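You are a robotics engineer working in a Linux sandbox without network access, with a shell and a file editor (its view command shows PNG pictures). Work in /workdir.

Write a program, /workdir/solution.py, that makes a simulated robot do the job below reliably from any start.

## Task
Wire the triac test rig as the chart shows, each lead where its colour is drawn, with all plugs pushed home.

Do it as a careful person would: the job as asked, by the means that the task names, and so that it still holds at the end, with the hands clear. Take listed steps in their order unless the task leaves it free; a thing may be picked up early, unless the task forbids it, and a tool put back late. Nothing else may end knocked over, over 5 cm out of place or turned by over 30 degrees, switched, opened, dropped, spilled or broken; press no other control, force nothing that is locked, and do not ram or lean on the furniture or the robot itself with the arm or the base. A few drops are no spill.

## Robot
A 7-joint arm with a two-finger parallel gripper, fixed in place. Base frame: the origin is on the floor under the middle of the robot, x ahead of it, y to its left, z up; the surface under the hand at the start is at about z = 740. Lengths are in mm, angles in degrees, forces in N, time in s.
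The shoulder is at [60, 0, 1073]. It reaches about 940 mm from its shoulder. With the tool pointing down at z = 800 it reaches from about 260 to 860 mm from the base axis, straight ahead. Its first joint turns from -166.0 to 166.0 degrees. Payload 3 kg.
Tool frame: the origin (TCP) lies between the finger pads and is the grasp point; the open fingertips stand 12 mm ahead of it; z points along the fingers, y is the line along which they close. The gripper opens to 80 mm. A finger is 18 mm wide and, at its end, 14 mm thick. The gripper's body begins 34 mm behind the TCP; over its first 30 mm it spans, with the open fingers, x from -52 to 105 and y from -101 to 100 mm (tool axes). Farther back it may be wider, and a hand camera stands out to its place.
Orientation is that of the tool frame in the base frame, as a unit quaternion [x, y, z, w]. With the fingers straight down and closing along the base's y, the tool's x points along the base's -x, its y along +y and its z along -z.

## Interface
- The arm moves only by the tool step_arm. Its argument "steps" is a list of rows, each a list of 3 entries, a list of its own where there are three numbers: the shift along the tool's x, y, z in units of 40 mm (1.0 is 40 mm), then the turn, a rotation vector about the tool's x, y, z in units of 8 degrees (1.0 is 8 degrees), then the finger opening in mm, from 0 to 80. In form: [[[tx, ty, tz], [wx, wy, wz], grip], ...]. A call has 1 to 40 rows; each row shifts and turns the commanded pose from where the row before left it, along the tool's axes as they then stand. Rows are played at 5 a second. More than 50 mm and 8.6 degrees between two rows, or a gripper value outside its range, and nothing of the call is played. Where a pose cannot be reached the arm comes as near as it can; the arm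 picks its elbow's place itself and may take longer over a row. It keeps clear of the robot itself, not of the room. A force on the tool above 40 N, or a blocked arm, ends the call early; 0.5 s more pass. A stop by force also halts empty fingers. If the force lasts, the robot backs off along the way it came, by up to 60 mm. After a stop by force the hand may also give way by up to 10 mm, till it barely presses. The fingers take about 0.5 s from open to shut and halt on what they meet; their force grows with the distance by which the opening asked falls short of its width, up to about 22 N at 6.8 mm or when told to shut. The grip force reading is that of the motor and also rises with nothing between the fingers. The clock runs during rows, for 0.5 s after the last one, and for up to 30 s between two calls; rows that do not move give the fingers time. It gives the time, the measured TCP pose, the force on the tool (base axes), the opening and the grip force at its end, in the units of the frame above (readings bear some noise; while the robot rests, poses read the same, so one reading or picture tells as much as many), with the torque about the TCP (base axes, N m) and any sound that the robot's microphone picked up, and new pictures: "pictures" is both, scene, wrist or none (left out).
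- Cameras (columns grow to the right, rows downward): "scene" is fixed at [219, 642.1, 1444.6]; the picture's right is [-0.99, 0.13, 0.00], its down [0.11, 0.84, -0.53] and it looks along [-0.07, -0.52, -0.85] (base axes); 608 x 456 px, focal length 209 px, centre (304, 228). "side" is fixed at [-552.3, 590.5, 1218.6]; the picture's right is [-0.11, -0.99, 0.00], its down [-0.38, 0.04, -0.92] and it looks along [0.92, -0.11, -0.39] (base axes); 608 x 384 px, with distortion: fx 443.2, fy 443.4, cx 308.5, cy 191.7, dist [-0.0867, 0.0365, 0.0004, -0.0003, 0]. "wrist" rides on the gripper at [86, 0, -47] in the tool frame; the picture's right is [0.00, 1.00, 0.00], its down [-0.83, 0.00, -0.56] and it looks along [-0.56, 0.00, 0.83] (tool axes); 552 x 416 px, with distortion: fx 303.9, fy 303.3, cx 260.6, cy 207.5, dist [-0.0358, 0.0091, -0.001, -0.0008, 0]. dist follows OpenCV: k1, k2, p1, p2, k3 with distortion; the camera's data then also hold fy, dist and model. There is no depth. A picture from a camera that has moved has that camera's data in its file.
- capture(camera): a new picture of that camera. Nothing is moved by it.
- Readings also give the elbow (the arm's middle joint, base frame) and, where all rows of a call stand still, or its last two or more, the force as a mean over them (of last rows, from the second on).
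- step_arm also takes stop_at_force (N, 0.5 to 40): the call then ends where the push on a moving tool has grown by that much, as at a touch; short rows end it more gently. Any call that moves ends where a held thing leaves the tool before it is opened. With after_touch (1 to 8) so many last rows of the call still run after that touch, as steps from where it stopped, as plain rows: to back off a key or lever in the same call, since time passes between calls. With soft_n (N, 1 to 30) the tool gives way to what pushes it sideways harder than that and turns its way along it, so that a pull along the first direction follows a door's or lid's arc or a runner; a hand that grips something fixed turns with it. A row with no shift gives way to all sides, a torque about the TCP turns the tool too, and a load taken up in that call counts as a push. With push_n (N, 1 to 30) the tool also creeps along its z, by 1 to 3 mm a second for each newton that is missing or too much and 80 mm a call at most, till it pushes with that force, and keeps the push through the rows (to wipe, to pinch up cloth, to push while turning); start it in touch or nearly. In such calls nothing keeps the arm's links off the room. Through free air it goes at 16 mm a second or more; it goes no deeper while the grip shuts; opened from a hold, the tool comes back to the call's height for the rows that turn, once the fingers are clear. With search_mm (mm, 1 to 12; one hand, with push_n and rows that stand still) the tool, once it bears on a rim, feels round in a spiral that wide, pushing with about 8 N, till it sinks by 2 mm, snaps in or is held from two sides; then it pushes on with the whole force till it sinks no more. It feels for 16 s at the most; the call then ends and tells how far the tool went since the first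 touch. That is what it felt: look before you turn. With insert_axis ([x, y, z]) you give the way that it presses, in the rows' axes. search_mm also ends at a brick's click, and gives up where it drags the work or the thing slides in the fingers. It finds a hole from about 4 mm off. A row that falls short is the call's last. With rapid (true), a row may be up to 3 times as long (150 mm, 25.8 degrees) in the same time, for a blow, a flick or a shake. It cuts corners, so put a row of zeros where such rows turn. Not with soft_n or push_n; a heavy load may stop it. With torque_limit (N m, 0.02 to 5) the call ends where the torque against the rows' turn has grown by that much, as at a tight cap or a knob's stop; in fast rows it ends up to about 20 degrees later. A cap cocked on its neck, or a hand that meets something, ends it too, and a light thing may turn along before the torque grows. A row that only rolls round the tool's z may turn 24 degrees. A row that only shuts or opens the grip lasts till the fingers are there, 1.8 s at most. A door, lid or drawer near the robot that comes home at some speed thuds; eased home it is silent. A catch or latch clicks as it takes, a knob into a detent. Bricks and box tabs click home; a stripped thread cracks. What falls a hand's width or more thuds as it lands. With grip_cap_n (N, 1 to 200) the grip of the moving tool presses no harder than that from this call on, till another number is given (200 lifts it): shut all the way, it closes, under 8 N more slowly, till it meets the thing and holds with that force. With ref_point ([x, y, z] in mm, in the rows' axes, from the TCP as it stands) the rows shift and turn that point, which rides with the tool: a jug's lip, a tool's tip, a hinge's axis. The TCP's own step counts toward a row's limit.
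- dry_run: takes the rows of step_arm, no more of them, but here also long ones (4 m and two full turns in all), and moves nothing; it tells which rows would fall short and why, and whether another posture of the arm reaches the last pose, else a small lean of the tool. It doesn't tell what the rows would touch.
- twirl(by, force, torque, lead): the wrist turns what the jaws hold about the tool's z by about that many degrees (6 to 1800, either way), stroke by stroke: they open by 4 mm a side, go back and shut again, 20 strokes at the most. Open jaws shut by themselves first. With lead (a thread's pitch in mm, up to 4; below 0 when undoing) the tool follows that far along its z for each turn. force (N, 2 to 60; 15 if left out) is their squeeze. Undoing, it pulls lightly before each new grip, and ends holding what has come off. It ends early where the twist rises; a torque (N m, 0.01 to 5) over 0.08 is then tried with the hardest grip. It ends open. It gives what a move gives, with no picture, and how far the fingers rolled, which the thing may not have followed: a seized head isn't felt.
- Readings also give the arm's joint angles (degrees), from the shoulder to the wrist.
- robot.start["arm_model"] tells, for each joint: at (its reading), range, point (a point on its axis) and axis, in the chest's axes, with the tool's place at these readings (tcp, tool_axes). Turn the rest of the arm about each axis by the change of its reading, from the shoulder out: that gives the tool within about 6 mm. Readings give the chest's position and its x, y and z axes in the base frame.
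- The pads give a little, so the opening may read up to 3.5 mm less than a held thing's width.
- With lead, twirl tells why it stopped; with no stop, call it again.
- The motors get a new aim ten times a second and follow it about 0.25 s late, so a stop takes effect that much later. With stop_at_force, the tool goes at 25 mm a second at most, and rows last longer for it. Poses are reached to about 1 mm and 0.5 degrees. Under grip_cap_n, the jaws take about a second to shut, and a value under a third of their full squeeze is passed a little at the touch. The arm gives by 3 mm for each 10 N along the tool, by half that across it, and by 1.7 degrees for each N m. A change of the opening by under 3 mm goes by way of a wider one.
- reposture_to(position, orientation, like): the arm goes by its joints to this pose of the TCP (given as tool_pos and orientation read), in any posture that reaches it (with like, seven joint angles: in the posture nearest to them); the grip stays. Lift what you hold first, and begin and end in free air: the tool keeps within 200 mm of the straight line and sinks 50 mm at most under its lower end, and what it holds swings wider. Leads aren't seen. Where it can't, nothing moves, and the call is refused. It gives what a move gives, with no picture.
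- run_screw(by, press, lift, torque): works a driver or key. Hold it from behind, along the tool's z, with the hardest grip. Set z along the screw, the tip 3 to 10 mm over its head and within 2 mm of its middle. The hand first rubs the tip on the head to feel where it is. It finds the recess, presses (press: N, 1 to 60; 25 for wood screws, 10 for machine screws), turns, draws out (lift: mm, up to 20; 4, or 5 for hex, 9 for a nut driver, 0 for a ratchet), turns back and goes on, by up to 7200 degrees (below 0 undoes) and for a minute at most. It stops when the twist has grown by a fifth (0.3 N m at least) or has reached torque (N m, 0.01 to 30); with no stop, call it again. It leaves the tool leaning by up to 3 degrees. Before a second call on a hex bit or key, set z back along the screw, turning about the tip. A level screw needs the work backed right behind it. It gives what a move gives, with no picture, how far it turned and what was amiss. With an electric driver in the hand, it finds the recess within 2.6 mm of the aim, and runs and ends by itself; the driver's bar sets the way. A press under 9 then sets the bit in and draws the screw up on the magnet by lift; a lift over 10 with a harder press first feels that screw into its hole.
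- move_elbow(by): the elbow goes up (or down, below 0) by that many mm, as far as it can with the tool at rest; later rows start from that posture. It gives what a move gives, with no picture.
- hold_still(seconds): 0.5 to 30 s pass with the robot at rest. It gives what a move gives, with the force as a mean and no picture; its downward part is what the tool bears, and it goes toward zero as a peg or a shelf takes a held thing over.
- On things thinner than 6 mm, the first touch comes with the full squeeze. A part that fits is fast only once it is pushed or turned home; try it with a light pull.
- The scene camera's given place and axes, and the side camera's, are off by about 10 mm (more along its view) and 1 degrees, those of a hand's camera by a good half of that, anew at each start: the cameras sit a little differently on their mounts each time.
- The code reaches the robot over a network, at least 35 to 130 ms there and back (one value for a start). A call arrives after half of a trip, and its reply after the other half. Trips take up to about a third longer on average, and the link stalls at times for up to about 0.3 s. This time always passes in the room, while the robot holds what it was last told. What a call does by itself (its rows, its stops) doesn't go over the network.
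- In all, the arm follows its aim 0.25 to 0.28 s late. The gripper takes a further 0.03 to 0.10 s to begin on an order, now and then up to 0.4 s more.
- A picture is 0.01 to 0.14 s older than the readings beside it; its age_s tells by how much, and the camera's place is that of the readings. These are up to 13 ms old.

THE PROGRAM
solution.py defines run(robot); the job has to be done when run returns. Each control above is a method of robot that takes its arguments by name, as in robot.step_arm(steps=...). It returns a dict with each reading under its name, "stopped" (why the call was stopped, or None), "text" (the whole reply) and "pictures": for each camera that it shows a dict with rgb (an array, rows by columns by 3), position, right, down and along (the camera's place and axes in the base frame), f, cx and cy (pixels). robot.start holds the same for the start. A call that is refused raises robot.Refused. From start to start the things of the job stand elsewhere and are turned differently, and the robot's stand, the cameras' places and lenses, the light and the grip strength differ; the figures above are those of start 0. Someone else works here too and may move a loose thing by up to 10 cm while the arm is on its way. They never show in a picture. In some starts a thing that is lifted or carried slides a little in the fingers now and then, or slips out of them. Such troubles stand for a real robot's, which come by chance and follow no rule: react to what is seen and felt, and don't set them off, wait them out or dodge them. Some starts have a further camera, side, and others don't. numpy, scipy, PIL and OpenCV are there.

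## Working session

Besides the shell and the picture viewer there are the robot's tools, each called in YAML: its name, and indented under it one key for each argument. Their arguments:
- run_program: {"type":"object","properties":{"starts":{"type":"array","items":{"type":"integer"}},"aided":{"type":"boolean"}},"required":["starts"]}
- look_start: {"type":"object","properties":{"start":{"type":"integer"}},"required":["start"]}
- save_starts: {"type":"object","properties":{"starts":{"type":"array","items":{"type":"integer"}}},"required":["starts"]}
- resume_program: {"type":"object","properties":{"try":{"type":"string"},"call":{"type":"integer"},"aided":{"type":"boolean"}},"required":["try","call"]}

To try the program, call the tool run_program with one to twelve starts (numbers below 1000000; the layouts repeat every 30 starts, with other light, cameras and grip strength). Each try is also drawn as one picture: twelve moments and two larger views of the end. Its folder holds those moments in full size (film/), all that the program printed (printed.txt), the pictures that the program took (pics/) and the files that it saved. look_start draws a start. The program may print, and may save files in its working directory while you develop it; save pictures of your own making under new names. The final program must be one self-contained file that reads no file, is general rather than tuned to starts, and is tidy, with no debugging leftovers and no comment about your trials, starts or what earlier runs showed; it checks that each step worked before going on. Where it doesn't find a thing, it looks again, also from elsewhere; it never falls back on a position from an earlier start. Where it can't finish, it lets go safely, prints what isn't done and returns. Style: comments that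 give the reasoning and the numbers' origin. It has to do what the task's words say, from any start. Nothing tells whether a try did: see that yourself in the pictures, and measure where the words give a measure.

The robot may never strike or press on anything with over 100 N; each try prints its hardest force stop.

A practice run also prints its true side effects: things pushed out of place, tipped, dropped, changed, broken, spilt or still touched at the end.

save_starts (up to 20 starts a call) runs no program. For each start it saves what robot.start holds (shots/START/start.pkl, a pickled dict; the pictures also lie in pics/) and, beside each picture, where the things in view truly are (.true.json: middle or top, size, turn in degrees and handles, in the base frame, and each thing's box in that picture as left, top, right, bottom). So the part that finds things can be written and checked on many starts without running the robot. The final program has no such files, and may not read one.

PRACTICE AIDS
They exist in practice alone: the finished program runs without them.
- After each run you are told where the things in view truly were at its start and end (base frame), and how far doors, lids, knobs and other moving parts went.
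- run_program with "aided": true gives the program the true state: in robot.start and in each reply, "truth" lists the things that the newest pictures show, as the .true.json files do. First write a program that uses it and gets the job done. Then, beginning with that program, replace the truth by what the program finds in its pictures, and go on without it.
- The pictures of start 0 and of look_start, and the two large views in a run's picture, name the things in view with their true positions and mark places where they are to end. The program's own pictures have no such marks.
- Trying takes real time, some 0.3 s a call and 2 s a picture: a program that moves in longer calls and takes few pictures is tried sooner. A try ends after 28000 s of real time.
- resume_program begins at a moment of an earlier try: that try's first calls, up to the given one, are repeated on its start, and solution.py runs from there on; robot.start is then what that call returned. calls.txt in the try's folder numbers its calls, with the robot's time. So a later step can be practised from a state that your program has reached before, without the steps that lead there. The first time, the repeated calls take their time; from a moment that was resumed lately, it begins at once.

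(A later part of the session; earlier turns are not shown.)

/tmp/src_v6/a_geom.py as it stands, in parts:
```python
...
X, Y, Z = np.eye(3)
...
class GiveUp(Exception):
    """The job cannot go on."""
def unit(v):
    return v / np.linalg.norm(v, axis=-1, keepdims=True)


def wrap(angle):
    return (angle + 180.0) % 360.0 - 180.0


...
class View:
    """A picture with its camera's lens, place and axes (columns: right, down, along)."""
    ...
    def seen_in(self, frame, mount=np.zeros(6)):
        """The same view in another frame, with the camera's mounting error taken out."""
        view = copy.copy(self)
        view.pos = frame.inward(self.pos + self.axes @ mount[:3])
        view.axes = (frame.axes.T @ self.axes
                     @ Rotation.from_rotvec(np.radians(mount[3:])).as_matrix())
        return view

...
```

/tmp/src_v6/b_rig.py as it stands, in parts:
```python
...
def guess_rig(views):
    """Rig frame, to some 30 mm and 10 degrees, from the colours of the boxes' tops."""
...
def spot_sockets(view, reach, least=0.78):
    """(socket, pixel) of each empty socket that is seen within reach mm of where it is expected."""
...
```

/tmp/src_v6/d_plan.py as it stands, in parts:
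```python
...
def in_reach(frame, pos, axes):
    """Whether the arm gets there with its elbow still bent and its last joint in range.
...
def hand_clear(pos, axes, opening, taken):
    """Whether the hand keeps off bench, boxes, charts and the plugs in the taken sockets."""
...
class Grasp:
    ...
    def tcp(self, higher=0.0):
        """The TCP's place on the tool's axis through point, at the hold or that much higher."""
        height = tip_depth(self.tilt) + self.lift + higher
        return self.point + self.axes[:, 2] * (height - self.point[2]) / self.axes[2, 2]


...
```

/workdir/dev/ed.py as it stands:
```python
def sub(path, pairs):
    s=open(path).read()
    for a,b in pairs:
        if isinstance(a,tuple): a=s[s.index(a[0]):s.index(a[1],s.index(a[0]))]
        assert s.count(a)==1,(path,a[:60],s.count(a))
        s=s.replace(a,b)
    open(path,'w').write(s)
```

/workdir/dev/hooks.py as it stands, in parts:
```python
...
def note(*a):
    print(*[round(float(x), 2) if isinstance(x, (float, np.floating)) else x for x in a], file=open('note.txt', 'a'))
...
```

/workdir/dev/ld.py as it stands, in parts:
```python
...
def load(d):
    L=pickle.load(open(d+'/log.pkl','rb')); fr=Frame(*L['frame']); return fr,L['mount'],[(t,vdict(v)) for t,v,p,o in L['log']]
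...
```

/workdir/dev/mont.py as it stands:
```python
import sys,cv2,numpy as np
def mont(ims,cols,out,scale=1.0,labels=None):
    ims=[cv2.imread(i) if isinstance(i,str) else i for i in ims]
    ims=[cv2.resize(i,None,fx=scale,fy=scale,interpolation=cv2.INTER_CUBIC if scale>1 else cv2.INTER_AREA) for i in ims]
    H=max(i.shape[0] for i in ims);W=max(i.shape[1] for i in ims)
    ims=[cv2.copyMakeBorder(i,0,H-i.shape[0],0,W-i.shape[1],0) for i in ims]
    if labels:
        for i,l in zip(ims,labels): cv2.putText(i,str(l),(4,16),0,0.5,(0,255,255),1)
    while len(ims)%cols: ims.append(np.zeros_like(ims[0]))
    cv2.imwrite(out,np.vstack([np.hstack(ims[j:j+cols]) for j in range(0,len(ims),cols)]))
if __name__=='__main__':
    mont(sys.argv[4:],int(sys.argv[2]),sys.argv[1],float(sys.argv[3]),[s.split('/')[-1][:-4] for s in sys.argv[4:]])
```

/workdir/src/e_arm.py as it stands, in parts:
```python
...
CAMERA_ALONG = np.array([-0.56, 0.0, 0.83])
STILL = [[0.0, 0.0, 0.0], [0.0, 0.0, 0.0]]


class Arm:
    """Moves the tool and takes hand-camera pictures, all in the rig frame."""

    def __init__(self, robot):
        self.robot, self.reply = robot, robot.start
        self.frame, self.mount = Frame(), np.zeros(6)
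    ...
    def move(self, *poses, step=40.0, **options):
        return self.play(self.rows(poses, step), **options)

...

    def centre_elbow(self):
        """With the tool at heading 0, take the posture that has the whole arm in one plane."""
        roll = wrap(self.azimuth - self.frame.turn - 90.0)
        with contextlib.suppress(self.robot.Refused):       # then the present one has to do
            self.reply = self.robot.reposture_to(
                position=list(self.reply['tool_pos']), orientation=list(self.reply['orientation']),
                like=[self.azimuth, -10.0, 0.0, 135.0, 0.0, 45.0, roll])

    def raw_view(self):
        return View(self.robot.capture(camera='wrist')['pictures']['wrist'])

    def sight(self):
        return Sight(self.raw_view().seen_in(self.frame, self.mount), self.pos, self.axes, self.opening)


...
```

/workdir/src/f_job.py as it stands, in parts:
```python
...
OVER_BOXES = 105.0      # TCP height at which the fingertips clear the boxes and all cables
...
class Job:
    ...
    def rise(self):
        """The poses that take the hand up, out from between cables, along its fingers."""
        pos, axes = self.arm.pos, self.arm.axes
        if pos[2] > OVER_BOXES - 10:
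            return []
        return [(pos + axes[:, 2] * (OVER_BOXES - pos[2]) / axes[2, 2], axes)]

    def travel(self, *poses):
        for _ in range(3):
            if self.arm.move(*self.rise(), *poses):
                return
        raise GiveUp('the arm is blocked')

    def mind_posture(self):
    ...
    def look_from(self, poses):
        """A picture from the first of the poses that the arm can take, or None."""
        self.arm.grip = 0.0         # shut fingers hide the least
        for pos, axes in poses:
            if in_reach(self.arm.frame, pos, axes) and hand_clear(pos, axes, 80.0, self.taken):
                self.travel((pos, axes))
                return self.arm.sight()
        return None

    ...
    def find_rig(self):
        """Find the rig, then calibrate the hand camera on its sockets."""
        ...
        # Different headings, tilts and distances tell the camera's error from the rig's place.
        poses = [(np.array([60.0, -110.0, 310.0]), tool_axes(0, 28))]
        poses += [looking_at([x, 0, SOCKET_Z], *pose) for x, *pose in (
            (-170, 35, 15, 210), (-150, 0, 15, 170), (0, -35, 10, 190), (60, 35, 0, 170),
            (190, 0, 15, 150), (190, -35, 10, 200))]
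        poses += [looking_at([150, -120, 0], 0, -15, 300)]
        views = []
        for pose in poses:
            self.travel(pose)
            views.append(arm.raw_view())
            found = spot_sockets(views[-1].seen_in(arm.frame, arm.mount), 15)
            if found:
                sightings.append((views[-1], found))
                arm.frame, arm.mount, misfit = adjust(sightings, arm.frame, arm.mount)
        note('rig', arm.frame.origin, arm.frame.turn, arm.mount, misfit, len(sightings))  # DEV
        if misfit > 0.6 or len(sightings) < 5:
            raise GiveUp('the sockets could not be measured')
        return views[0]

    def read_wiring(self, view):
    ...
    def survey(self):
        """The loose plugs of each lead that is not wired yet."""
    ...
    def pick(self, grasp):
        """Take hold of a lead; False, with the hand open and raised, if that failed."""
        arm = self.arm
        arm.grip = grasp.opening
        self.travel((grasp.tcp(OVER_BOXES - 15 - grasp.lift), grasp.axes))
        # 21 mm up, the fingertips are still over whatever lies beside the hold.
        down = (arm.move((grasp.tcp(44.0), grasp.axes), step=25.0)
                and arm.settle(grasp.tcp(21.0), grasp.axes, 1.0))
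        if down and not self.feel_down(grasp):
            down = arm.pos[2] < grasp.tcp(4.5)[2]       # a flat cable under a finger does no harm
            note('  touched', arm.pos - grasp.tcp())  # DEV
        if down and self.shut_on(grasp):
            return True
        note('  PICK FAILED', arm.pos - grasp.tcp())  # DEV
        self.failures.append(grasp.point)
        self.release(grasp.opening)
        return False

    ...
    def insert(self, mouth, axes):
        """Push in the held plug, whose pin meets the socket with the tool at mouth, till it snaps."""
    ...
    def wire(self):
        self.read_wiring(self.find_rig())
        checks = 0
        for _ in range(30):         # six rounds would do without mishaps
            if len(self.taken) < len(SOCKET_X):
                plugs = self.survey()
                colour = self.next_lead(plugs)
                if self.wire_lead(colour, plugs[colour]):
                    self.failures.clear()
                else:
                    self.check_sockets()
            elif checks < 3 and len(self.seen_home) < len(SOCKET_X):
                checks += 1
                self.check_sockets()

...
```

View /tmp/m.png

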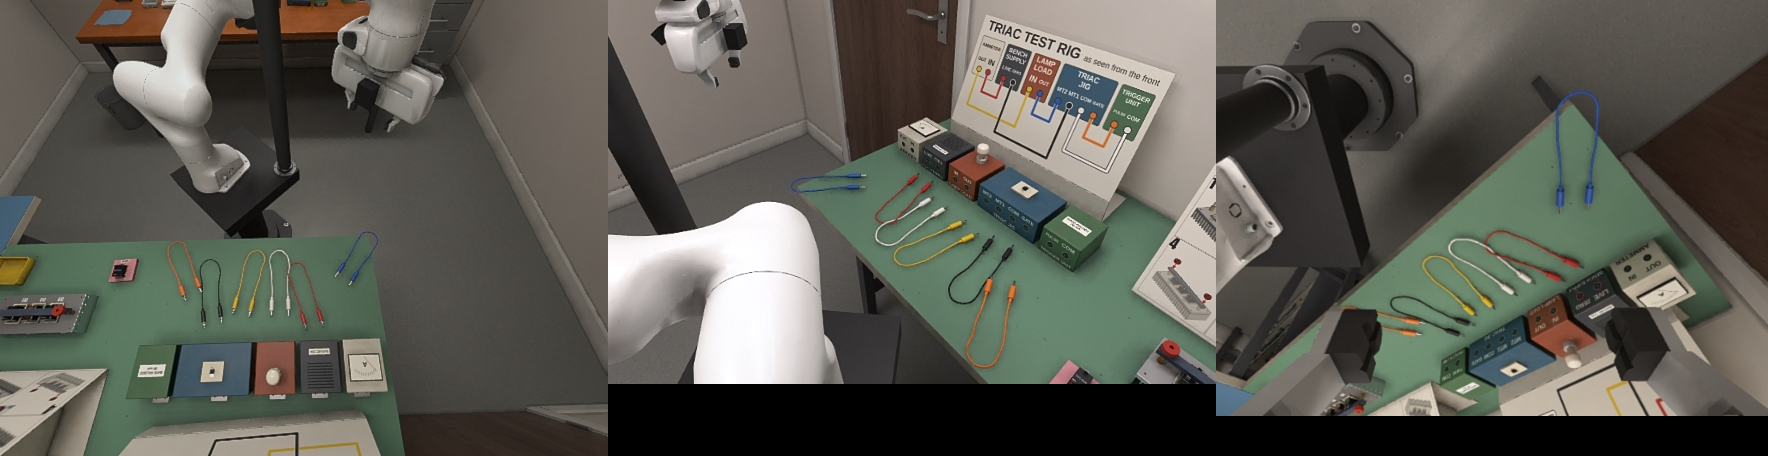

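```bash
cd /workdir; cat dev/ld.py | head -30; python - <<'EOF'
import pickle,numpy as np,sys
sys.path.insert(0,'dev')
np.set_printoptions(suppress=True,precision=1,linewidth=200)
st=pickle.load(open('shots/153/start.pkl','rb'))
for c,px in (('scene',(285,172)),('wrist',(119,100))):
    p=st['pictures'][c]; print(c,p['position'])
    d=np.array(p['along'])+np.array(p['right'])*(px[0]-p['cx'])/p['f']+np.array(p['down'])*(px[1]-p['cy'])/p['f']
    o=np.array(p['position']); print(o+d*(745-o[2])/d[2])
print(st['pictures']['side']['position'])
for s in (0,2,7,10,14,18,20):
    st=pickle.load(open(f'shots/{s}/start.pkl','rb')); print(s,st['elbow'],st['pictures']['scene']['position'], st['pictures']['side']['position'])
from PIL import Image
m=Image.new('RGB',(1824,912))
for i,s in enumerate((14,10,18,7,1,15)):
    m.paste(Image.open(f'/workdir/shots/{s}/pics/000_scene.png'),(608*(i%3),456*(i//3)))
m.save('/tmp/m.png')
EOF
```

```text
import sys,pickle,json,glob,os; sys.path.insert(0,'/workdir/dev')
from mont import *
def lib():
    ns={}
    for f in sorted(glob.glob('/workdir/src/[a-z]_*.py')): exec(compile(open(f).read(),f,'exec'),ns)
    return ns
globals().update({k:v for k,v in lib().items() if not k.startswith('__')})
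np.set_printoptions(suppress=True,linewidth=170,precision=2)
def vfile(p):
    d=json.load(open(p[:-4]+'.json')); d['rgb']=cv2.imread(p)[...,::-1].copy(); return View(d)
def vdict(d):
    v=View.__new__(View); v.__dict__.update(d); return v
def bgr(im): return np.ascontiguousarray(im[...,::-1])
def load(d):
    L=pickle.load(open(d+'/log.pkl','rb')); fr=Frame(*L['frame']); return fr,L['mount'],[(t,vdict(v)) for t,v,p,o in L['log']]
PAL={'red':(0,0,255),'orange':(0,140,255),'yellow':(0,255,255),'blue':(255,80,0),'white':(255,255,255),'black':(255,0,255)}
def paint(s):
    im=np.zeros(s.view.rgb.shape,np.float32)+s.thing[...,None]*70
    for n,c in PAL.items(): im=im*(1-s.share[n][...,None])+s.share[n][...,None]*np.array(c)
    im[~s.valid]=im[~s.valid]*.4+(0,50,0)
    return im.astype(np.uint8)
def outline(im,s,p,col=(0,255,0),k=1):
    m=np.min([p.miss(s.view.pos,s.rays,q) for q in (BARREL,SLEEVE,PIN)],0).astype(np.float32)
    if k>1: m=cv2.resize(m,None,fx=k,fy=k,interpolation=cv2.INTER_LINEAR)
    cs,_=cv2.findContours((m<0).astype(np.uint8),cv2.RETR_LIST,cv2.CHAIN_APPROX_NONE); cv2.drawContours(im,cs,-1,col,1); return im
def truth(st):
    T={}
    for c in ['scene','side','wrist']:
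        for t in json.load(open(f'/workdir/shots/{int(st)%30}/pics/000_{c}.true.json'))['things']:
            if 'plug' in t['name']: T[tuple(t['centre'])]=t
scene [ 215.1  645.4 1443.9]
[-158.1  186.   745. ]
wrist [-268.6  448.6 1166. ]
[-157.4  258.1  745. ]
[ 224.  -225.1 1421.3]
0 [39.2, -14.2, 1399.6] [ 219.   642.1 1444.6] [-552.3  590.5 1218.6]
2 [41.1, 18.4, 1399.0] [ 403.5 -489.3 1447.4] [ 392.1 -147.9 1413.9]
7 [15.0, 44.0, 1395.4] [ 395.6 -638.9 1448.2] [ 533.  -268.5 1322.5]
10 [22.3, -89.2, 1385.5] [ 395.4  642.9 1444.9] [ 490.4   -9.4 1565.2]
14 [-234.1, -4.4, 1219.1] [  48.6  642.9 1444.2] [ 314.2 -118.5 1549.1]
18 [36.6, -54.0, 1397.6] [  48.   641.3 1285.3] [ 447.3 -259.6 1389.4]
20 [-12.6, -61.9, 1385.9] [ 396.   495.2 1443.7] [ 319.6 -227.7 1342.6]
```

View /tmp/m.png

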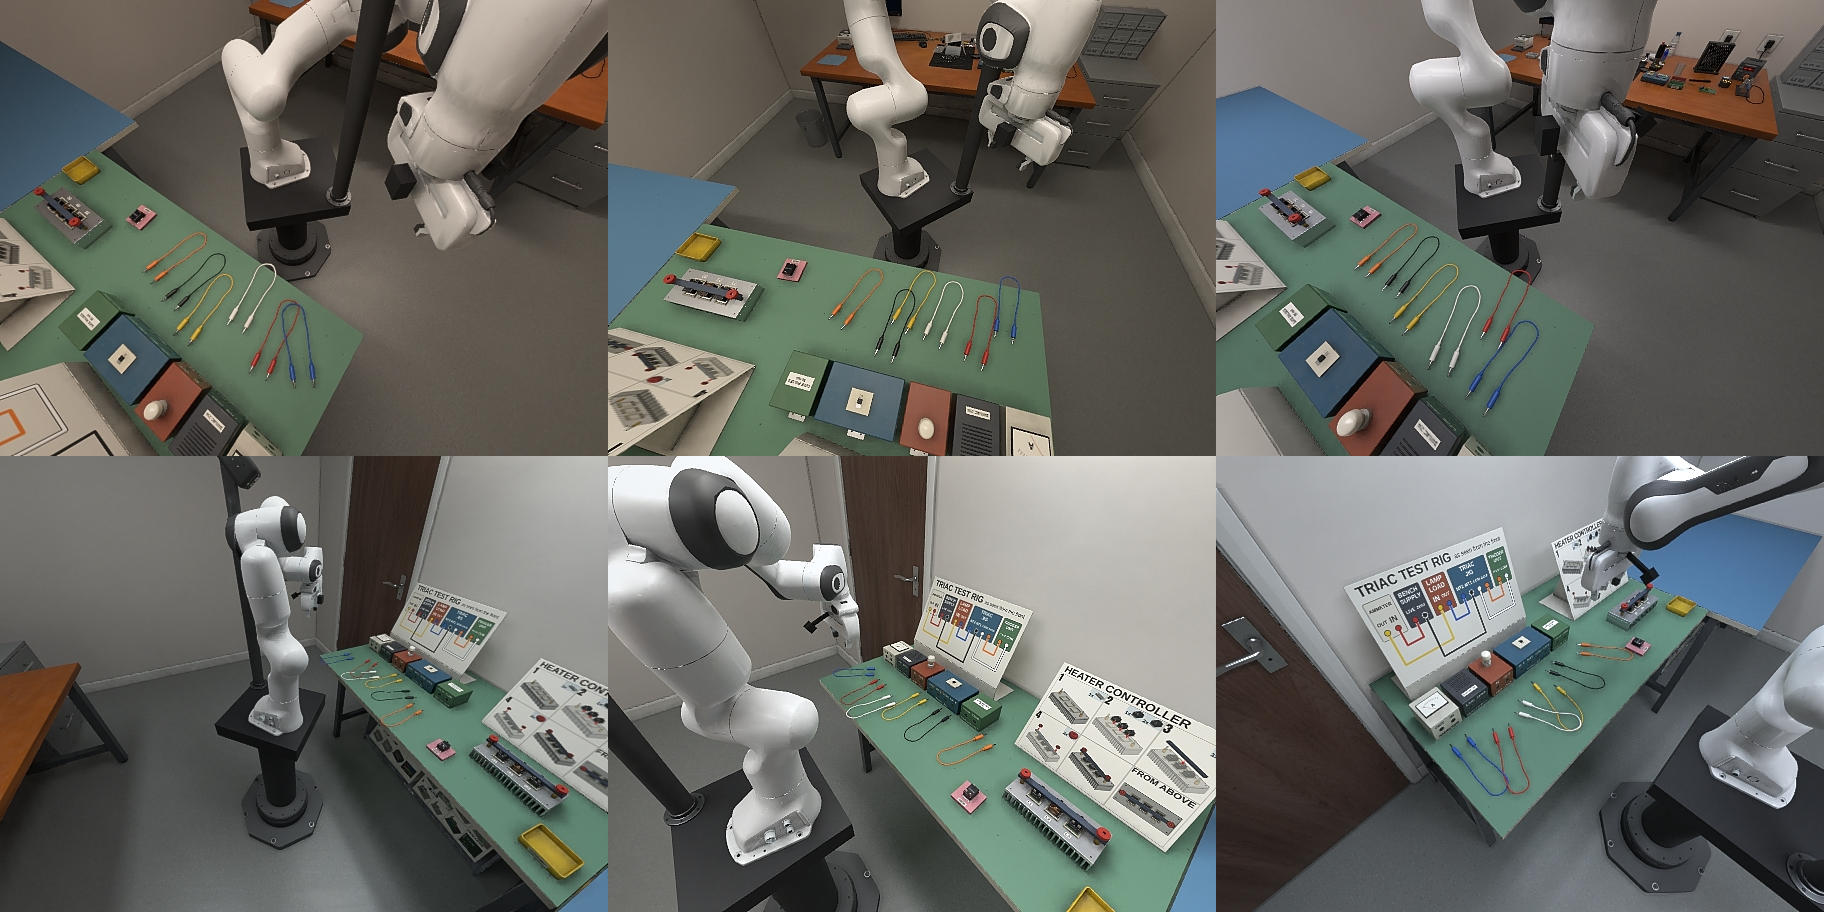

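save_starts:
  starts: [300,301,302,303,304,305,306,307,308,309,310,311,312,313,314,315,316,317,318,319]

```text
shots/300: start.pkl, pics/000_scene.true.json, pics/000_wrist.true.json, pics/000_side.true.json
shots/301: start.pkl, pics/000_scene.true.json, pics/000_wrist.true.json, pics/000_side.true.json
shots/302: start.pkl, pics/000_scene.true.json, pics/000_wrist.true.json, pics/000_side.true.json
shots/303: start.pkl, pics/000_scene.true.json, pics/000_wrist.true.json, pics/000_side.true.json
shots/304: start.pkl, pics/000_scene.true.json, pics/000_wrist.true.json, pics/000_side.true.json
shots/305: start.pkl, pics/000_scene.true.json, pics/000_wrist.true.json, pics/000_side.true.json
shots/306: start.pkl, pics/000_scene.true.json, pics/000_wrist.true.json, pics/000_side.true.json
shots/307: start.pkl, pics/000_scene.true.json, pics/000_wrist.true.json, pics/000_side.true.json
shots/308: start.pkl, pics/000_scene.true.json, pics/000_wrist.true.json, pics/000_side.true.json
shots/309: start.pkl, pics/000_scene.true.json, pics/000_wrist.true.json, pics/000_side.true.json
shots/310: start.pkl, pics/000_scene.true.json, pics/000_wrist.true.json, pics/000_side.true.json
shots/311: start.pkl, pics/000_scene.true.json, pics/000_wrist.true.json, pics/000_side.true.json
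shots/312: start.pkl, pics/000_scene.true.json, pics/000_wrist.true.json, pics/000_side.true.json
shots/313: start.pkl, pics/000_scene.true.json, pics/000_wrist.true.json, pics/000_side.true.json
shots/314: start.pkl, pics/000_scene.true.json, pics/000_wrist.true.json, pics/000_side.true.json
shots/315: start.pkl, pics/000_scene.true.json, pics/000_wrist.true.json, pics/000_side.true.json
shots/316: start.pkl, pics/000_scene.true.json, pics/000_wrist.true.json, pics/000_side.true.json
shots/317: start.pkl, pics/000_scene.true.json, pics/000_wrist.true.json, pics/000_side.true.json
shots/318: start.pkl, pics/000_scene.true.json, pics/000_wrist.true.json, pics/000_side.true.json
shots/319: start.pkl, pics/000_scene.true.json, pics/000_wrist.true.json, pics/000_side.true.json
```

save_starts:
  starts: [320,321,322,323,324,325,326,327,328,329,330,331,332,333,334,335,336,337,338,339]

```text
shots/320: start.pkl, pics/000_scene.true.json, pics/000_wrist.true.json, pics/000_side.true.json
shots/321: start.pkl, pics/000_scene.true.json, pics/000_wrist.true.json, pics/000_side.true.json
shots/322: start.pkl, pics/000_scene.true.json, pics/000_wrist.true.json, pics/000_side.true.json
shots/323: start.pkl, pics/000_scene.true.json, pics/000_wrist.true.json, pics/000_side.true.json
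shots/324: start.pkl, pics/000_scene.true.json, pics/000_wrist.true.json, pics/000_side.true.json
shots/325: start.pkl, pics/000_scene.true.json, pics/000_wrist.true.json, pics/000_side.true.json
shots/326: start.pkl, pics/000_scene.true.json, pics/000_wrist.true.json, pics/000_side.true.json
shots/327: start.pkl, pics/000_scene.true.json, pics/000_wrist.true.json, pics/000_side.true.json
shots/328: start.pkl, pics/000_scene.true.json, pics/000_wrist.true.json, pics/000_side.true.json
shots/329: start.pkl, pics/000_scene.true.json, pics/000_wrist.true.json, pics/000_side.true.json
shots/330: start.pkl, pics/000_scene.true.json, pics/000_wrist.true.json, pics/000_side.true.json
shots/331: start.pkl, pics/000_scene.true.json, pics/000_wrist.true.json, pics/000_side.true.json
shots/332: start.pkl, pics/000_scene.true.json, pics/000_wrist.true.json, pics/000_side.true.json
shots/333: start.pkl, pics/000_scene.true.json, pics/000_wrist.true.json, pics/000_side.true.json
shots/334: start.pkl, pics/000_scene.true.json, pics/000_wrist.true.json, pics/000_side.true.json
shots/335: start.pkl, pics/000_scene.true.json, pics/000_wrist.true.json, pics/000_side.true.json
shots/336: start.pkl, pics/000_scene.true.json, pics/000_wrist.true.json, pics/000_side.true.json
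shots/337: start.pkl, pics/000_scene.true.json, pics/000_wrist.true.json, pics/000_side.true.json
shots/338: start.pkl, pics/000_scene.true.json, pics/000_wrist.true.json, pics/000_side.true.json
shots/339: start.pkl, pics/000_scene.true.json, pics/000_wrist.true.json, pics/000_side.true.json
```

save_starts:
  starts: [340,341,342,343,344,345,346,347,348,349,350,351,352,353,354,355,356,357,358,359]

```text
shots/340: start.pkl, pics/000_scene.true.json, pics/000_wrist.true.json, pics/000_side.true.json
shots/341: start.pkl, pics/000_scene.true.json, pics/000_wrist.true.json, pics/000_side.true.json
shots/342: start.pkl, pics/000_scene.true.json, pics/000_wrist.true.json, pics/000_side.true.json
shots/343: start.pkl, pics/000_scene.true.json, pics/000_wrist.true.json, pics/000_side.true.json
shots/344: start.pkl, pics/000_scene.true.json, pics/000_wrist.true.json, pics/000_side.true.json
shots/345: start.pkl, pics/000_scene.true.json, pics/000_wrist.true.json, pics/000_side.true.json
shots/346: start.pkl, pics/000_scene.true.json, pics/000_wrist.true.json, pics/000_side.true.json
shots/347: start.pkl, pics/000_scene.true.json, pics/000_wrist.true.json, pics/000_side.true.json
shots/348: start.pkl, pics/000_scene.true.json, pics/000_wrist.true.json, pics/000_side.true.json
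shots/349: start.pkl, pics/000_scene.true.json, pics/000_wrist.true.json, pics/000_side.true.json
shots/350: start.pkl, pics/000_scene.true.json, pics/000_wrist.true.json, pics/000_side.true.json
shots/351: start.pkl, pics/000_scene.true.json, pics/000_wrist.true.json, pics/000_side.true.json
shots/352: start.pkl, pics/000_scene.true.json, pics/000_wrist.true.json, pics/000_side.true.json
shots/353: start.pkl, pics/000_scene.true.json, pics/000_wrist.true.json, pics/000_side.true.json
shots/354: start.pkl, pics/000_scene.true.json, pics/000_wrist.true.json, pics/000_side.true.json
shots/355: start.pkl, pics/000_scene.true.json, pics/000_wrist.true.json, pics/000_side.true.json
shots/356: start.pkl, pics/000_scene.true.json, pics/000_wrist.true.json, pics/000_side.true.json
shots/357: start.pkl, pics/000_scene.true.json, pics/000_wrist.true.json, pics/000_side.true.json
shots/358: start.pkl, pics/000_scene.true.json, pics/000_wrist.true.json, pics/000_side.true.json
shots/359: start.pkl, pics/000_scene.true.json, pics/000_wrist.true.json, pics/000_side.true.json
```

save_starts:
  starts: [360,361,362,363,364,365,366,367,368,369,370,371,372,373,374,375,376,377,378,379]

```text
shots/360: start.pkl, pics/000_scene.true.json, pics/000_wrist.true.json, pics/000_side.true.json
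shots/361: start.pkl, pics/000_scene.true.json, pics/000_wrist.true.json, pics/000_side.true.json
shots/362: start.pkl, pics/000_scene.true.json, pics/000_wrist.true.json, pics/000_side.true.json
shots/363: start.pkl, pics/000_scene.true.json, pics/000_wrist.true.json, pics/000_side.true.json
shots/364: start.pkl, pics/000_scene.true.json, pics/000_wrist.true.json, pics/000_side.true.json
shots/365: start.pkl, pics/000_scene.true.json, pics/000_wrist.true.json, pics/000_side.true.json
shots/366: start.pkl, pics/000_scene.true.json, pics/000_wrist.true.json, pics/000_side.true.json
shots/367: start.pkl, pics/000_scene.true.json, pics/000_wrist.true.json, pics/000_side.true.json
shots/368: start.pkl, pics/000_scene.true.json, pics/000_wrist.true.json, pics/000_side.true.json
shots/369: start.pkl, pics/000_scene.true.json, pics/000_wrist.true.json, pics/000_side.true.json
shots/370: start.pkl, pics/000_scene.true.json, pics/000_wrist.true.json, pics/000_side.true.json
shots/371: start.pkl, pics/000_scene.true.json, pics/000_wrist.true.json, pics/000_side.true.json
shots/372: start.pkl, pics/000_scene.true.json, pics/000_wrist.true.json, pics/000_side.true.json
shots/373: start.pkl, pics/000_scene.true.json, pics/000_wrist.true.json, pics/000_side.true.json
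shots/374: start.pkl, pics/000_scene.true.json, pics/000_wrist.true.json, pics/000_side.true.json
shots/375: start.pkl, pics/000_scene.true.json, pics/000_wrist.true.json, pics/000_side.true.json
shots/376: start.pkl, pics/000_scene.true.json, pics/000_wrist.true.json, pics/000_side.true.json
shots/377: start.pkl, pics/000_scene.true.json, pics/000_wrist.true.json, pics/000_side.true.json
shots/378: start.pkl, pics/000_scene.true.json, pics/000_wrist.true.json, pics/000_side.true.json
shots/379: start.pkl, pics/000_scene.true.json, pics/000_wrist.true.json, pics/000_side.true.json
```

save_starts:
  starts: [380,381,382,383,384,385,386,387,388,389,390,391,392,393,394,395,396,397,398,399]

```text
shots/380: start.pkl, pics/000_scene.true.json, pics/000_wrist.true.json, pics/000_side.true.json
shots/381: start.pkl, pics/000_scene.true.json, pics/000_wrist.true.json, pics/000_side.true.json
shots/382: start.pkl, pics/000_scene.true.json, pics/000_wrist.true.json, pics/000_side.true.json
shots/383: start.pkl, pics/000_scene.true.json, pics/000_wrist.true.json, pics/000_side.true.json
shots/384: start.pkl, pics/000_scene.true.json, pics/000_wrist.true.json, pics/000_side.true.json
shots/385: start.pkl, pics/000_scene.true.json, pics/000_wrist.true.json, pics/000_side.true.json
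shots/386: start.pkl, pics/000_scene.true.json, pics/000_wrist.true.json, pics/000_side.true.json
shots/387: start.pkl, pics/000_scene.true.json, pics/000_wrist.true.json, pics/000_side.true.json
shots/388: start.pkl, pics/000_scene.true.json, pics/000_wrist.true.json, pics/000_side.true.json
shots/389: start.pkl, pics/000_scene.true.json, pics/000_wrist.true.json, pics/000_side.true.json
shots/390: start.pkl, pics/000_scene.true.json, pics/000_wrist.true.json, pics/000_side.true.json
shots/391: start.pkl, pics/000_scene.true.json, pics/000_wrist.true.json, pics/000_side.true.json
shots/392: start.pkl, pics/000_scene.true.json, pics/000_wrist.true.json, pics/000_side.true.json
shots/393: start.pkl, pics/000_scene.true.json, pics/000_wrist.true.json, pics/000_side.true.json
shots/394: start.pkl, pics/000_scene.true.json, pics/000_wrist.true.json, pics/000_side.true.json
shots/395: start.pkl, pics/000_scene.true.json, pics/000_wrist.true.json, pics/000_side.true.json
shots/396: start.pkl, pics/000_scene.true.json, pics/000_wrist.true.json, pics/000_side.true.json
shots/397: start.pkl, pics/000_scene.true.json, pics/000_wrist.true.json, pics/000_side.true.json
shots/398: start.pkl, pics/000_scene.true.json, pics/000_wrist.true.json, pics/000_side.true.json
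shots/399: start.pkl, pics/000_scene.true.json, pics/000_wrist.true.json, pics/000_side.true.json
```

```bash
cd /workdir; cat > /tmp/post.py <<'EOF'
import sys; sys.path.insert(0,'/workdir/dev')
from ld import *
import glob,re
np.set_printoptions(suppress=True,precision=0,linewidth=200)
rig={}
for d in glob.glob('/workdir/runs/0[12]*_start*/note.txt'):
    for l in open(d):
        if l.startswith('rig'):
            v=[float(x) for x in re.findall(r'-?\d+\.?\d*',l)]; rig[int(d.split('start')[1].split('/')[0])%30]=v[:4]; break
rows=[]
for s in list(range(30))+[153]+list(range(300,400)):
    st=pickle.load(open(f'/workdir/shots/{s}/start.pkl','rb'))
    az=np.degrees(np.arctan2(st['tool_pos'][1],st['tool_pos'][0]-60))
    views=[View(p) for p in st['pictures'].values()]
    f=guess_rig(views); r=rig.get(s%30)
    err=(np.linalg.norm(f.origin[:2]-r[:2]), wrap(f.turn-r[3])) if r else (-1,0)
    rows.append((az,s,np.array(st['tool_pos']),np.array(st['joint angles']),np.array(st['elbow']),err,r))
rows.sort(key=lambda r:r[0])
for r in rows[:5]+rows[-16:]: print('%.0f'%r[0],*r[1:5],'rig',r[6])
print('worst guesses',sorted([(round(r[5][0]),round(r[5][1]),r[1]) for r in rows])[-12:])
print(sorted([(abs(round(r[5][1])),r[1]) for r in rows])[-6:], sum(r[5][0]<0 for r in rows))
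print(sorted({tuple(np.round(v,-1)) for v in rig.values()}))
EOF
time python /tmp/post.py
```

```text
-29 334 [ 465. -227. 1031.] [ 20. -17. -48. 137. -15.  55. -18.] [  44.  -73. 1393.] rig [809.1, 84.3, 742.1, -89.92]
-26 301 [ 436. -186. 1077.] [ -8. -24. -17. 141.  -8.  62. -20.] [   5.  -14. 1397.] rig [659.6, 186.2, 740.9, -89.97]
-18 304 [ 498. -138. 1029.] [ 13. -14. -30. 139.  -9.  54. -11.] [  63.  -41. 1396.] rig [809.1, 84.3, 742.1, -89.92]
-12 391 [ 437.  -78. 1052.] [ -9. -28.  -2. 149.  -1.  58. -11.] [ -14.    8. 1392.] rig [659.6, 186.2, 740.9, -89.97]
4 15 [ 516.   31. 1063.] [  2. -15.   2. 136.   0.  59.   4.] [  55.    2. 1401.] rig [660.2, 236.2, 741.0, -89.85]
103 340 [ -58.  493. 1045.] [ 49.  -9.  53. 129.   8.  57.  97.] [  11.   46. 1392.] rig [371.9, 632.6, 741.4, -44.97]
104 11 [ -54.  446. 1022.] [ 58. -16.  46. 139.  14.  54.  93.] [  -8.    0. 1393.] rig [334.7, 526.2, 740.8, -45.01]
106 386 [ -58.  405. 1045.] [ 75. -23.  30. 144.  13.  57.  96.] [   6.  -46. 1394.] rig [370.3, 631.8, 740.3, -45.07]
107 311 [ -66.  413. 1109.] [ 76. -25.  27. 136.  12.  67.  97.] [   7.  -58. 1391.] rig [334.7, 526.2, 740.8, -45.01]
107 310 [ -86.  478. 1024.] [ 50.  -9.  56. 132.   9.  54. 100.] [   4.   40. 1391.] rig [371.9, 632.6, 741.4, -44.97]
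107 388 [ -87.  476. 1028.] [ 45. -11.  61. 132.  12.  55.  98.] [  -5.   34. 1389.] rig [405.6, 597.5, 740.2, -44.94]
107 10 [ -56.  374. 1092.] [ 84. -31.  21. 144.  11.  66.  98.] [  22.  -89. 1386.] rig [371.9, 632.6, 741.4, -44.97]
108 369 [ -98.  499. 1066.] [ 65.  -5.  42. 124.   4.  60. 105.] [  22.   54. 1394.] rig [407.9, 597.3, 741.8, -44.96]
108 313 [ -80.  419. 1061.] [ 77. -20.  30. 139.  12.  59.  99.] [  12.  -32. 1396.] rig [301.1, 632.3, 740.8, -45.0]
110 18 [ -82.  399. 1079.] [ 90. -23.  18. 140.   8.  62. 103.] [  37.  -54. 1398.] rig [301.2, 561.0, 740.6, -45.07]
113 398 [-120.  418. 1089.] [102. -17.  11. 134.   4.  63. 110.] [  49.  -20. 1398.] rig [265.8, 596.5, 740.1, -44.97]
114 368 [-142.  464. 1084.] [ 83.  -9.  30. 125.   5.  62. 110.] [  23.   28. 1396.] rig [265.8, 596.5, 740.1, -44.97]
114 303 [-150.  462. 1061.] [ 76.  -8.  37. 127.   6.  59. 110.] [  17.   32. 1392.] rig [298.7, 567.3, 738.9, -44.93]
115 380 [-155.  460. 1118.] [ 15. -68.  67. 116.  60. 100.  72.] [-233.    4. 1217.] rig [335.2, 599.1, 742.1, -45.03]
116 14 [-163.  457. 1118.] [ 16. -68.  67. 116.  60. 100.  72.] [-234.   -4. 1219.] rig [336.6, 596.1, 740.1, -45.02]
118 153 [-183.  449. 1118.] [ 18. -69.  67. 115.  60. 100.  75.] [-232.  -13. 1217.] rig [298.7, 567.3, 738.9, -44.93]
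worst guesses [(32, -9, 391), (32, -6, 305), (32, -6, 323), (32, -6, 383), (33, -6, 7), (33, -3, 319), (36, -9, 390), (38, -9, 26), (38, -3, 388), (39, -3, 399), (43, -6, 351), (45, -3, 394)]
[(9, 387), (9, 389), (9, 390), (9, 391), (12, 304), (12, 358)] 0
[(np.float64(270.0), np.float64(600.0), np.float64(740.0), np.float64(-40.0)), (np.float64(300.0), np.float64(560.0), np.float64(740.0), np.float64(-50.0)), (np.float64(300.0), np.float64(570.0), np.float64(740.0), np.float64(-40.0)), (np.float64(300.0), np.float64(630.0), np.float64(740.0), np.float64(-40.0)), (np.float64(330.0), np.float64(530.0), np.float64(740.0), np.float64(-50.0)), (np.float64(340.0), np.float64(530.0), np.float64(740.0), np.float64(-40.0)), (np.float64(340.0), np.float64(600.0), np.float64(740.0), np.float64(-50.0)), (np.float64(340.0), np.float64(600.0), np.float64(740.0), np.float64(-40.0)), (np.float64(370.0), np.float64(630.0), np.float64(740.0), np.float64(-50.0)), (np.float64(370.0), np.float64(630.0), np.float64(740.0), np.float64(-40.0)), (np.float64(410.0), np.float64(600.0), np.float64(740.0), np.float64(-40.0)), (np.float64(440.0), np.float64(490.0), np.float64(740.0), np.float64(-50.0)), (np.float64(440.0), np.float64(560.0), np.float64(740.0), np.float64(-40.0)), (np.float64(440.0), np.float64(630.0), np.float64(740.0), np.float64(-40.0)), (np.float64(480.0), np.float64(530.0), np.float64(740.0), np.float64(-50.0)), (np.float64(510.0), np.float64(560.0), np.float64(740.0), np.float64(-40.0)), (np.float64(610.0), np.float64(190.0), np.float64(740.0), np.float64(-90.0)), (np.float64(660.0), np.float64(190.0), np.float64(740.0), np.float64(-90.0)), (np.float64(660.0), np.float64(240.0), np.float64(740.0), np.float64(-90.0)), (np.float64(810.0), np.float64(80.0), np.float64(740.0), np.float64(-90.0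))]
real	3m28.025s
user	2m17.102s
sys	0m5.956s
```

```bash
cd /workdir; cat > /tmp/mast.py <<'EOF'
import sys; sys.path.insert(0,'/workdir/dev')
from ld import *
A=[];b=[]
def ray(s,c,px):
    p=pickle.load(open(f'/workdir/shots/{s}/start.pkl','rb'))['pictures'][c]
    d=np.array(p['along'])+np.array(p['right'])*(px[0]-p['cx'])/p['f']+np.array(p['down'])*(px[1]-p['cy'])/p['f']
    return np.array(p['position']),unit(d)
for s,px in ((7,(258,229)),(10,(353,190)),(18,(334,206)),(14,(338,199)),(1,(80,356)),(153,(285,172))):
    o,d=ray(s,'scene',px); P=np.eye(3)-np.outer(d,d); A.append(P); b.append(P@o); print(s,o+d*(745-o[2])/d[2])
m=np.linalg.lstsq(np.vstack(A),np.hstack(b),rcond=None)[0]; print(m)
for px in ((228,0),(240,15),(256,20),(245,33)):
    o,d=ray(7,'scene',px); t=((m-o)[:2]@d[:2])/(d[:2]@d[:2]); print(px,o+t*d)
EOF
python /tmp/mast.py; grep -l 'out of reach' runs/02[015]_*/note.txt | wc -l;  grep -h 'out of reach' runs/02[015]_start1[234]*/note.txt runs/025_start15[01245]/note.txt | sed 's/ F\[[^]]*\]//; s/out of reach, approached as far as the arm can//' | cut -c1-220 | head -20
```

```text
7 [-130.96  119.61  745.  ]
10 [-140.72  189.82  745.  ]
18 [-162.92  185.44  745.  ]
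14 [-158.31  181.92  745.  ]
1 [-168.72  174.54  745.  ]
153 [-158.12  185.96  745.  ]
[-166.39  170.79  721.93]
(228, 0) [-158.9   175.88 1531.49]
(240, 15) [-134.55  191.12 1499.12]
(256, 20) [ -94.09  212.38 1487.96]
(245, 33) [-127.13  195.38 1457.19]
1
```

```bash
cd /workdir; cat > /tmp/unw.py <<'EOF'
import pickle,numpy as np
from scipy.spatial.transform import Rotation as R
from scipy.optimize import differential_evolution
np.set_printoptions(suppress=True,precision=0,linewidth=200)
st=pickle.load(open('/workdir/shots/0/start.pkl','rb')); M=st['arm_model']
P=np.array(M['point']);Ax=np.array(M['axis']);Ax/=np.linalg.norm(Ax,axis=1)[:,None];at=np.array(M['at']);tcp=np.array(M['tcp']);TA=np.array(M['tool_axes']).T
# points per link (index of last joint that moves it), radius
def seg(a,b,n): return [a+(b-a)*t for t in np.linspace(0,1,n)]
f0=P[4]-384*Ax[4]*np.sign((P[4]-P[3])@Ax[4])
pts=[(1,p,70) for p in seg(P[1],P[2],3)]+[(2,P[3],75)]+[(4,p,65) for p in seg(f0,P[4],6)]+[(5,P[6],60),(5,P[6]+TA[:,2]*-50,60)]+[(6,p,55) for p in seg(P[6],tcp,4)]+[(6,tcp+TA@[0,s*80,-60],40) for s in (-1,1)]+[(6,tcp+TA@[90,0,-60],40)]
L=np.array([p[0] for p in pts]);X=np.array([p[1] for p in pts]);rad=np.array([p[2] for p in pts])
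def fk(Q):
    x=np.repeat(X[None],len(Q),0)
    for j in range(6,-1,-1):
        r=R.from_rotvec(np.radians(Q[:,j]-at[j])[:,None]*Ax[j]).as_matrix(); m=L>=j
        x[:,m]=np.einsum('nij,nkj->nki',r,x[:,m]-P[j])+P[j]
    return x+[0,0,1073]
def clear(x):
    a=np.hypot(np.linalg.norm(x[...,:2]-[-160,175],axis=-1),np.maximum(x[...,2]-1580,0))-22
    h=np.linalg.norm(x-[-120,195,1510],axis=-1)-75
    return (np.minimum(a,h)-rad).min(1)
S=np.array([16.5,-68.5,67,115.5,60,100,73.]); G=np.array([60,-15,0,135,0,60,60.])
def path(*W): return np.vstack([np.linspace(a,b,20) for a,b in zip(W,W[1:])])
def report(*W):
    Q=path(*W); x=fk(Q); c=clear(x)
    for q,cc,xx in list(zip(Q,c,x))[::4]+[(Q[-1],c[-1],x[-1])]: print(q,'clear %.0f'%cc,'tcp',xx[15],'rmax %.0f zmax %.0f'%(np.linalg.norm(xx[:,:2],axis=1).max(),xx[:,2].max()))
def cost(v):
    W=[S,*v.reshape(-1,7),G]; Q=path(*W); x=fk(Q); c=clear(x)
    need=np.minimum(c[0]+np.abs(Q-S).max(1)*2.0,110)
    return 3*np.maximum(need-c,0).max()+0.3*np.linalg.norm(x[...,:2],axis=-1).max()+0.3*x[...,2].max()+np.maximum(1080-x[:,4:,2].min(),0)+0.15*sum(np.abs(a-b).sum() for a,b in zip(W,W[1:]))
if __name__=='__main__':
    print(clear(fk(np.array([S,G,[102,-17,11,134,4,63,110],[76,-8,37,127,6,59,110]]))))
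    b=[(-60,140),(-85,30),(-60,100),(25,150),(-60,90),(20,150),(30,100)]
    for n in (1,2):
        r=differential_evolution(cost,b*n,maxiter=120,popsize=10,seed=1,polish=False); print(r.fun,r.x); report(S,*r.x.reshape(-1,7),G)
EOF
time python /tmp/unw.py
```

```text
[  7. 119.  17.  -0.]
797.7949745138377 [ 54. -85.  -1.  51.  19. 107.  73.]
[ 16. -68.  67. 116.  60. 100.  73.] clear 7 tcp [-173.  453. 1117.] rmax 561 zmax 1324
[ 24. -72.  53. 102.  51. 102.  73.] clear 45 tcp [-249.  402. 1280.] rmax 536 zmax 1446
[ 32. -75.  38.  88.  43. 103.  73.] clear 70 tcp [-309.  278. 1432.] rmax 466 zmax 1542
[ 40. -79.  24.  75.  34. 105.  73.] clear 108 tcp [-330.   89. 1547.] rmax 421 zmax 1627
[ 48. -82.   9.  61.  26. 106.  73.] clear 189 tcp [-298. -137. 1603.] rmax 476 zmax 1670
[ 54. -85.  -1.  51.  19. 107.  73.] clear 189 tcp [-237. -308. 1597.] rmax 555 zmax 1651
[ 56. -70.  -1.  69.  15.  97.  70.] clear 189 tcp [ -63.  -98. 1707.] rmax 330 zmax 1789
[ 57. -55.  -1.  86.  11.  87.  68.] clear 115 tcp [ 108.  131. 1673.] rmax 256 zmax 1769
[ 58. -41.  -1. 104.   7.  77.  65.] clear 125 tcp [ 237.  316. 1508.] rmax 411 zmax 1624
[ 59. -26.  -0. 122.   3.  67.  62.] clear 121 tcp [ 296.  407. 1264.] rmax 552 zmax 1475
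[ 60. -15.   0. 135.   0.  60.  60.] clear 119 tcp [ 290.  398. 1072.] rmax 559 zmax 1471
724.8828469714185 [ 68. -83.  64. 104.  57. 130.  55.  66. -85. -34. 113.  48. 135.  61.]
[ 16. -68.  67. 116.  60. 100.  73.] clear 7 tcp [-173.  453. 1117.] rmax 561 zmax 1324
[ 27. -72.  66. 113.  59. 106.  69.] clear 49 tcp [-268.  379. 1117.] rmax 545 zmax 1328
[ 38. -75.  66. 111.  59. 113.  65.] clear 93 tcp [-341.  285. 1115.] rmax 530 zmax 1329
[ 49. -78.  65. 109.  58. 119.  61.] clear 129 tcp [-389.  177. 1112.] rmax 517 zmax 1327
[ 59. -81.  64. 106.  57. 125.  57.] clear 186 tcp [-409.   63. 1109.] rmax 506 zmax 1324
[ 68. -83.  64. 104.  57. 130.  55.] clear 189 tcp [-406.  -24. 1106.] rmax 500 zmax 1319
[ 67. -83.  43. 106.  55. 131.  56.] clear 189 tcp [-359.  -10. 1247.] rmax 438 zmax 1451
[ 67. -84.  22. 108.  53. 132.  57.] clear 138 tcp [-270.  -20. 1362.] rmax 358 zmax 1538
[ 67. -84.   2. 110.  51. 133.  59.] clear 114 tcp [-154.  -49. 1437.] rmax 360 zmax 1570
[ 66. -84. -19. 111.  50. 134.  60.] clear 176 tcp [ -25.  -93. 1464.] rmax 368 zmax 1562
[ 66. -85. -34. 113.  48. 135.  61.] clear 189 tcp [  68. -129. 1451.] rmax 376 zmax 1545
[ 65. -70. -27. 117.  38. 119.  61.] clear 162 tcp [ 124.   43. 1456.] rmax 322 zmax 1543
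[ 63. -55. -20. 122.  28. 104.  61.] clear 150 tcp [ 188.  189. 1394.] rmax 323 zmax 1527
[ 62. -41. -13. 127.  18.  88.  60.] clear 183 tcp [ 245.  294. 1291.] rmax 445 zmax 1468
[ 61. -26.  -5. 131.   8.  72.  60.] clear 141 tcp [ 282.  364. 1169.] rmax 527 zmax 1472
[ 60. -15.   0. 135.   0.  60.  60.] clear 119 tcp [ 290.  398. 1072.] rmax 559 zmax 1471
real	0m53.648s
user	0m41.904s
sys	0m0.222s
```

```bash
cd /workdir; cat > /tmp/e4.py <<'EOF'
import sys; sys.path.insert(0, '/workdir/dev')
from ed import sub
sub('src/e_arm.py', [
('''STILL = [[0.0, 0.0, 0.0], [0.0, 0.0, 0.0]]
''', '''STILL = [[0.0, 0.0, 0.0], [0.0, 0.0, 0.0]]
# The pictures show a mast on the robot's stand, at (-160, 175) in the base frame and 1550 mm high.
# These joint angles free an arm that reaches round behind it: they swing the hand to the back,
# take it over the shoulder and bring it down in front, some 100 mm clear of the mast.
MAST_X = -160.0
OUT_FROM_BEHIND_MAST = ((70, -80, 65, 110, 60, 120, 70), (65, -80, -30, 110, 50, 130, 65),
                        (60, -15, 0, 135, 0, 60, 60))
'''),
('''    def centre_elbow(self):
''', '''    def take_posture(self, angles):
        """Go by the joints to these angles; the arm model gives the tool's pose there."""
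        model = self.robot.start['arm_model']
        pos, axes = np.array(model['tcp']), Rotation.from_matrix(np.transpose(model['tool_axes']))
        for k in reversed(range(len(angles))):
            turn = Rotation.from_rotvec(np.radians(angles[k] - model['at'][k])
                                        * np.array(model['axis'][k]))
            pos, axes = model['point'][k] + turn.apply(pos - model['point'][k]), turn * axes
        self.reply = self.robot.reposture_to(position=(pos + self.reply['chest position']).tolist(),
                                             orientation=axes.as_quat().tolist(), like=list(angles))
        note('posture', angles, np.array(self.reply['joint angles']), self.reply['tool_pos'], self.reply['time'], self.reply['stopped'])  # DEV

    def come_to_front(self):
        """Straight moves cannot undo a loop that the arm forms round the mast."""
        if self.reply['elbow'][0] < MAST_X:
            for angles in OUT_FROM_BEHIND_MAST:
                self.take_posture(angles)

    def centre_elbow(self):
'''),
])
sub('src/f_job.py', [
(('''    def travel(self, *poses):''', '''        raise GiveUp('the arm is blocked')'''), '''    def travel(self, *poses):
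        """Go through free air; False if the last pose proves to be out of reach."""
        for _ in range(3):
            if self.arm.move(*self.rise(), *poses):
                return not poses or np.linalg.norm(self.arm.pos - poses[-1][0]) < 30.0
'''),
('''            if in_reach(self.arm.frame, pos, axes) and hand_clear(pos, axes, 80.0, self.taken):
                self.travel((pos, axes))
                return self.arm.sight()
''', '''            if (in_reach(self.arm.frame, pos, axes) and hand_clear(pos, axes, 80.0, self.taken)
                    and self.travel((pos, axes))):
                return self.arm.sight()
'''),
('''            self.travel(pose)
            views.append(arm.raw_view())
            found = spot_sockets(views[-1].seen_in(arm.frame, arm.mount), 15)
''', '''            arrived = self.travel(pose)
            views.append(arm.raw_view())
            found = arrived and spot_sockets(views[-1].seen_in(arm.frame, arm.mount), 15)
'''),
('''        self.travel((grasp.tcp(OVER_BOXES - 15 - grasp.lift), grasp.axes))
        # 21 mm up, the fingertips are still over whatever lies beside the hold.
        down = (arm.move((grasp.tcp(44.0), grasp.axes), step=25.0)
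''', '''        # 21 mm up, the fingertips are still over whatever lies beside the hold.
        down = (self.travel((grasp.tcp(OVER_BOXES - 15 - grasp.lift), grasp.axes))
                and arm.move((grasp.tcp(44.0), grasp.axes), step=25.0)
'''),
('''        self.read_wiring(self.find_rig())
''', '''        self.arm.come_to_front()
        self.read_wiring(self.find_rig())
'''),
])
EOF
python /tmp/e4.py; cat > /tmp/exp3.py <<'EOF'

def run(robot):
    job = Job(robot)
    job.arm.come_to_front()
    job.read_wiring(job.find_rig())
    job.survey()
    print(open('note.txt').read()[:900])
EOF
python dev/build.py /tmp/exp3.py; python - <<'EOF'
import sys; sys.path.insert(0,'/tmp')
from unw import *
report(S,np.array((70, -80, 65, 110, 60, 120, 70.)),np.array((65, -80, -30, 110, 50, 130, 65.)),G)
EOF
```

```text
1684 lines
[ 16. -68.  67. 116.  60. 100.  73.] clear 7 tcp [-173.  453. 1117.] rmax 561 zmax 1324
[ 28. -71.  67. 114.  60. 104.  72.] clear 44 tcp [-266.  383. 1114.] rmax 545 zmax 1324
[ 39. -73.  66. 113.  60. 108.  72.] clear 90 tcp [-340.  295. 1111.] rmax 531 zmax 1323
[ 50. -76.  66. 112.  60. 113.  71.] clear 133 tcp [-391.  193. 1107.] rmax 519 zmax 1321
[ 62. -78.  65. 111.  60. 117.  70.] clear 189 tcp [-418.   84. 1103.] rmax 509 zmax 1318
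[ 70. -80.  65. 110.  60. 120.  70.] clear 189 tcp [-420.   -0. 1099.] rmax 504 zmax 1315
[ 69. -80.  45. 110.  58. 122.  69.] clear 185 tcp [-375.   23. 1247.] rmax 444 zmax 1447
[ 68. -80.  25. 110.  56. 124.  68.] clear 104 tcp [-287.   22. 1371.] rmax 348 zmax 1539
[ 67. -80.   5. 110.  54. 126.  67.] clear 69 tcp [-168.   -3. 1457.] rmax 348 zmax 1581
[ 66. -80. -15. 110.  52. 128.  66.] clear 128 tcp [ -37.  -49. 1495.] rmax 354 zmax 1591
[ 65. -80. -30. 110.  50. 130.  65.] clear 189 tcp [  60.  -92. 1490.] rmax 363 zmax 1583
[ 64. -66. -24. 115.  39. 115.  64.] clear 142 tcp [ 123.   77. 1476.] rmax 305 zmax 1563
[ 63. -53. -17. 121.  29. 101.  63.] clear 144 tcp [ 189.  214. 1402.] rmax 341 zmax 1535
[ 62. -39. -11. 126.  18.  86.  62.] clear 174 tcp [ 246.  310. 1293.] rmax 458 zmax 1469
[ 61. -25.  -5. 131.   8.  71.  61.] clear 139 tcp [ 282.  371. 1169.] rmax 532 zmax 1473
[ 60. -15.   0. 135.   0.  60.  60.] clear 119 tcp [ 290.  398. 1072.] rmax 559 zmax 1471
```

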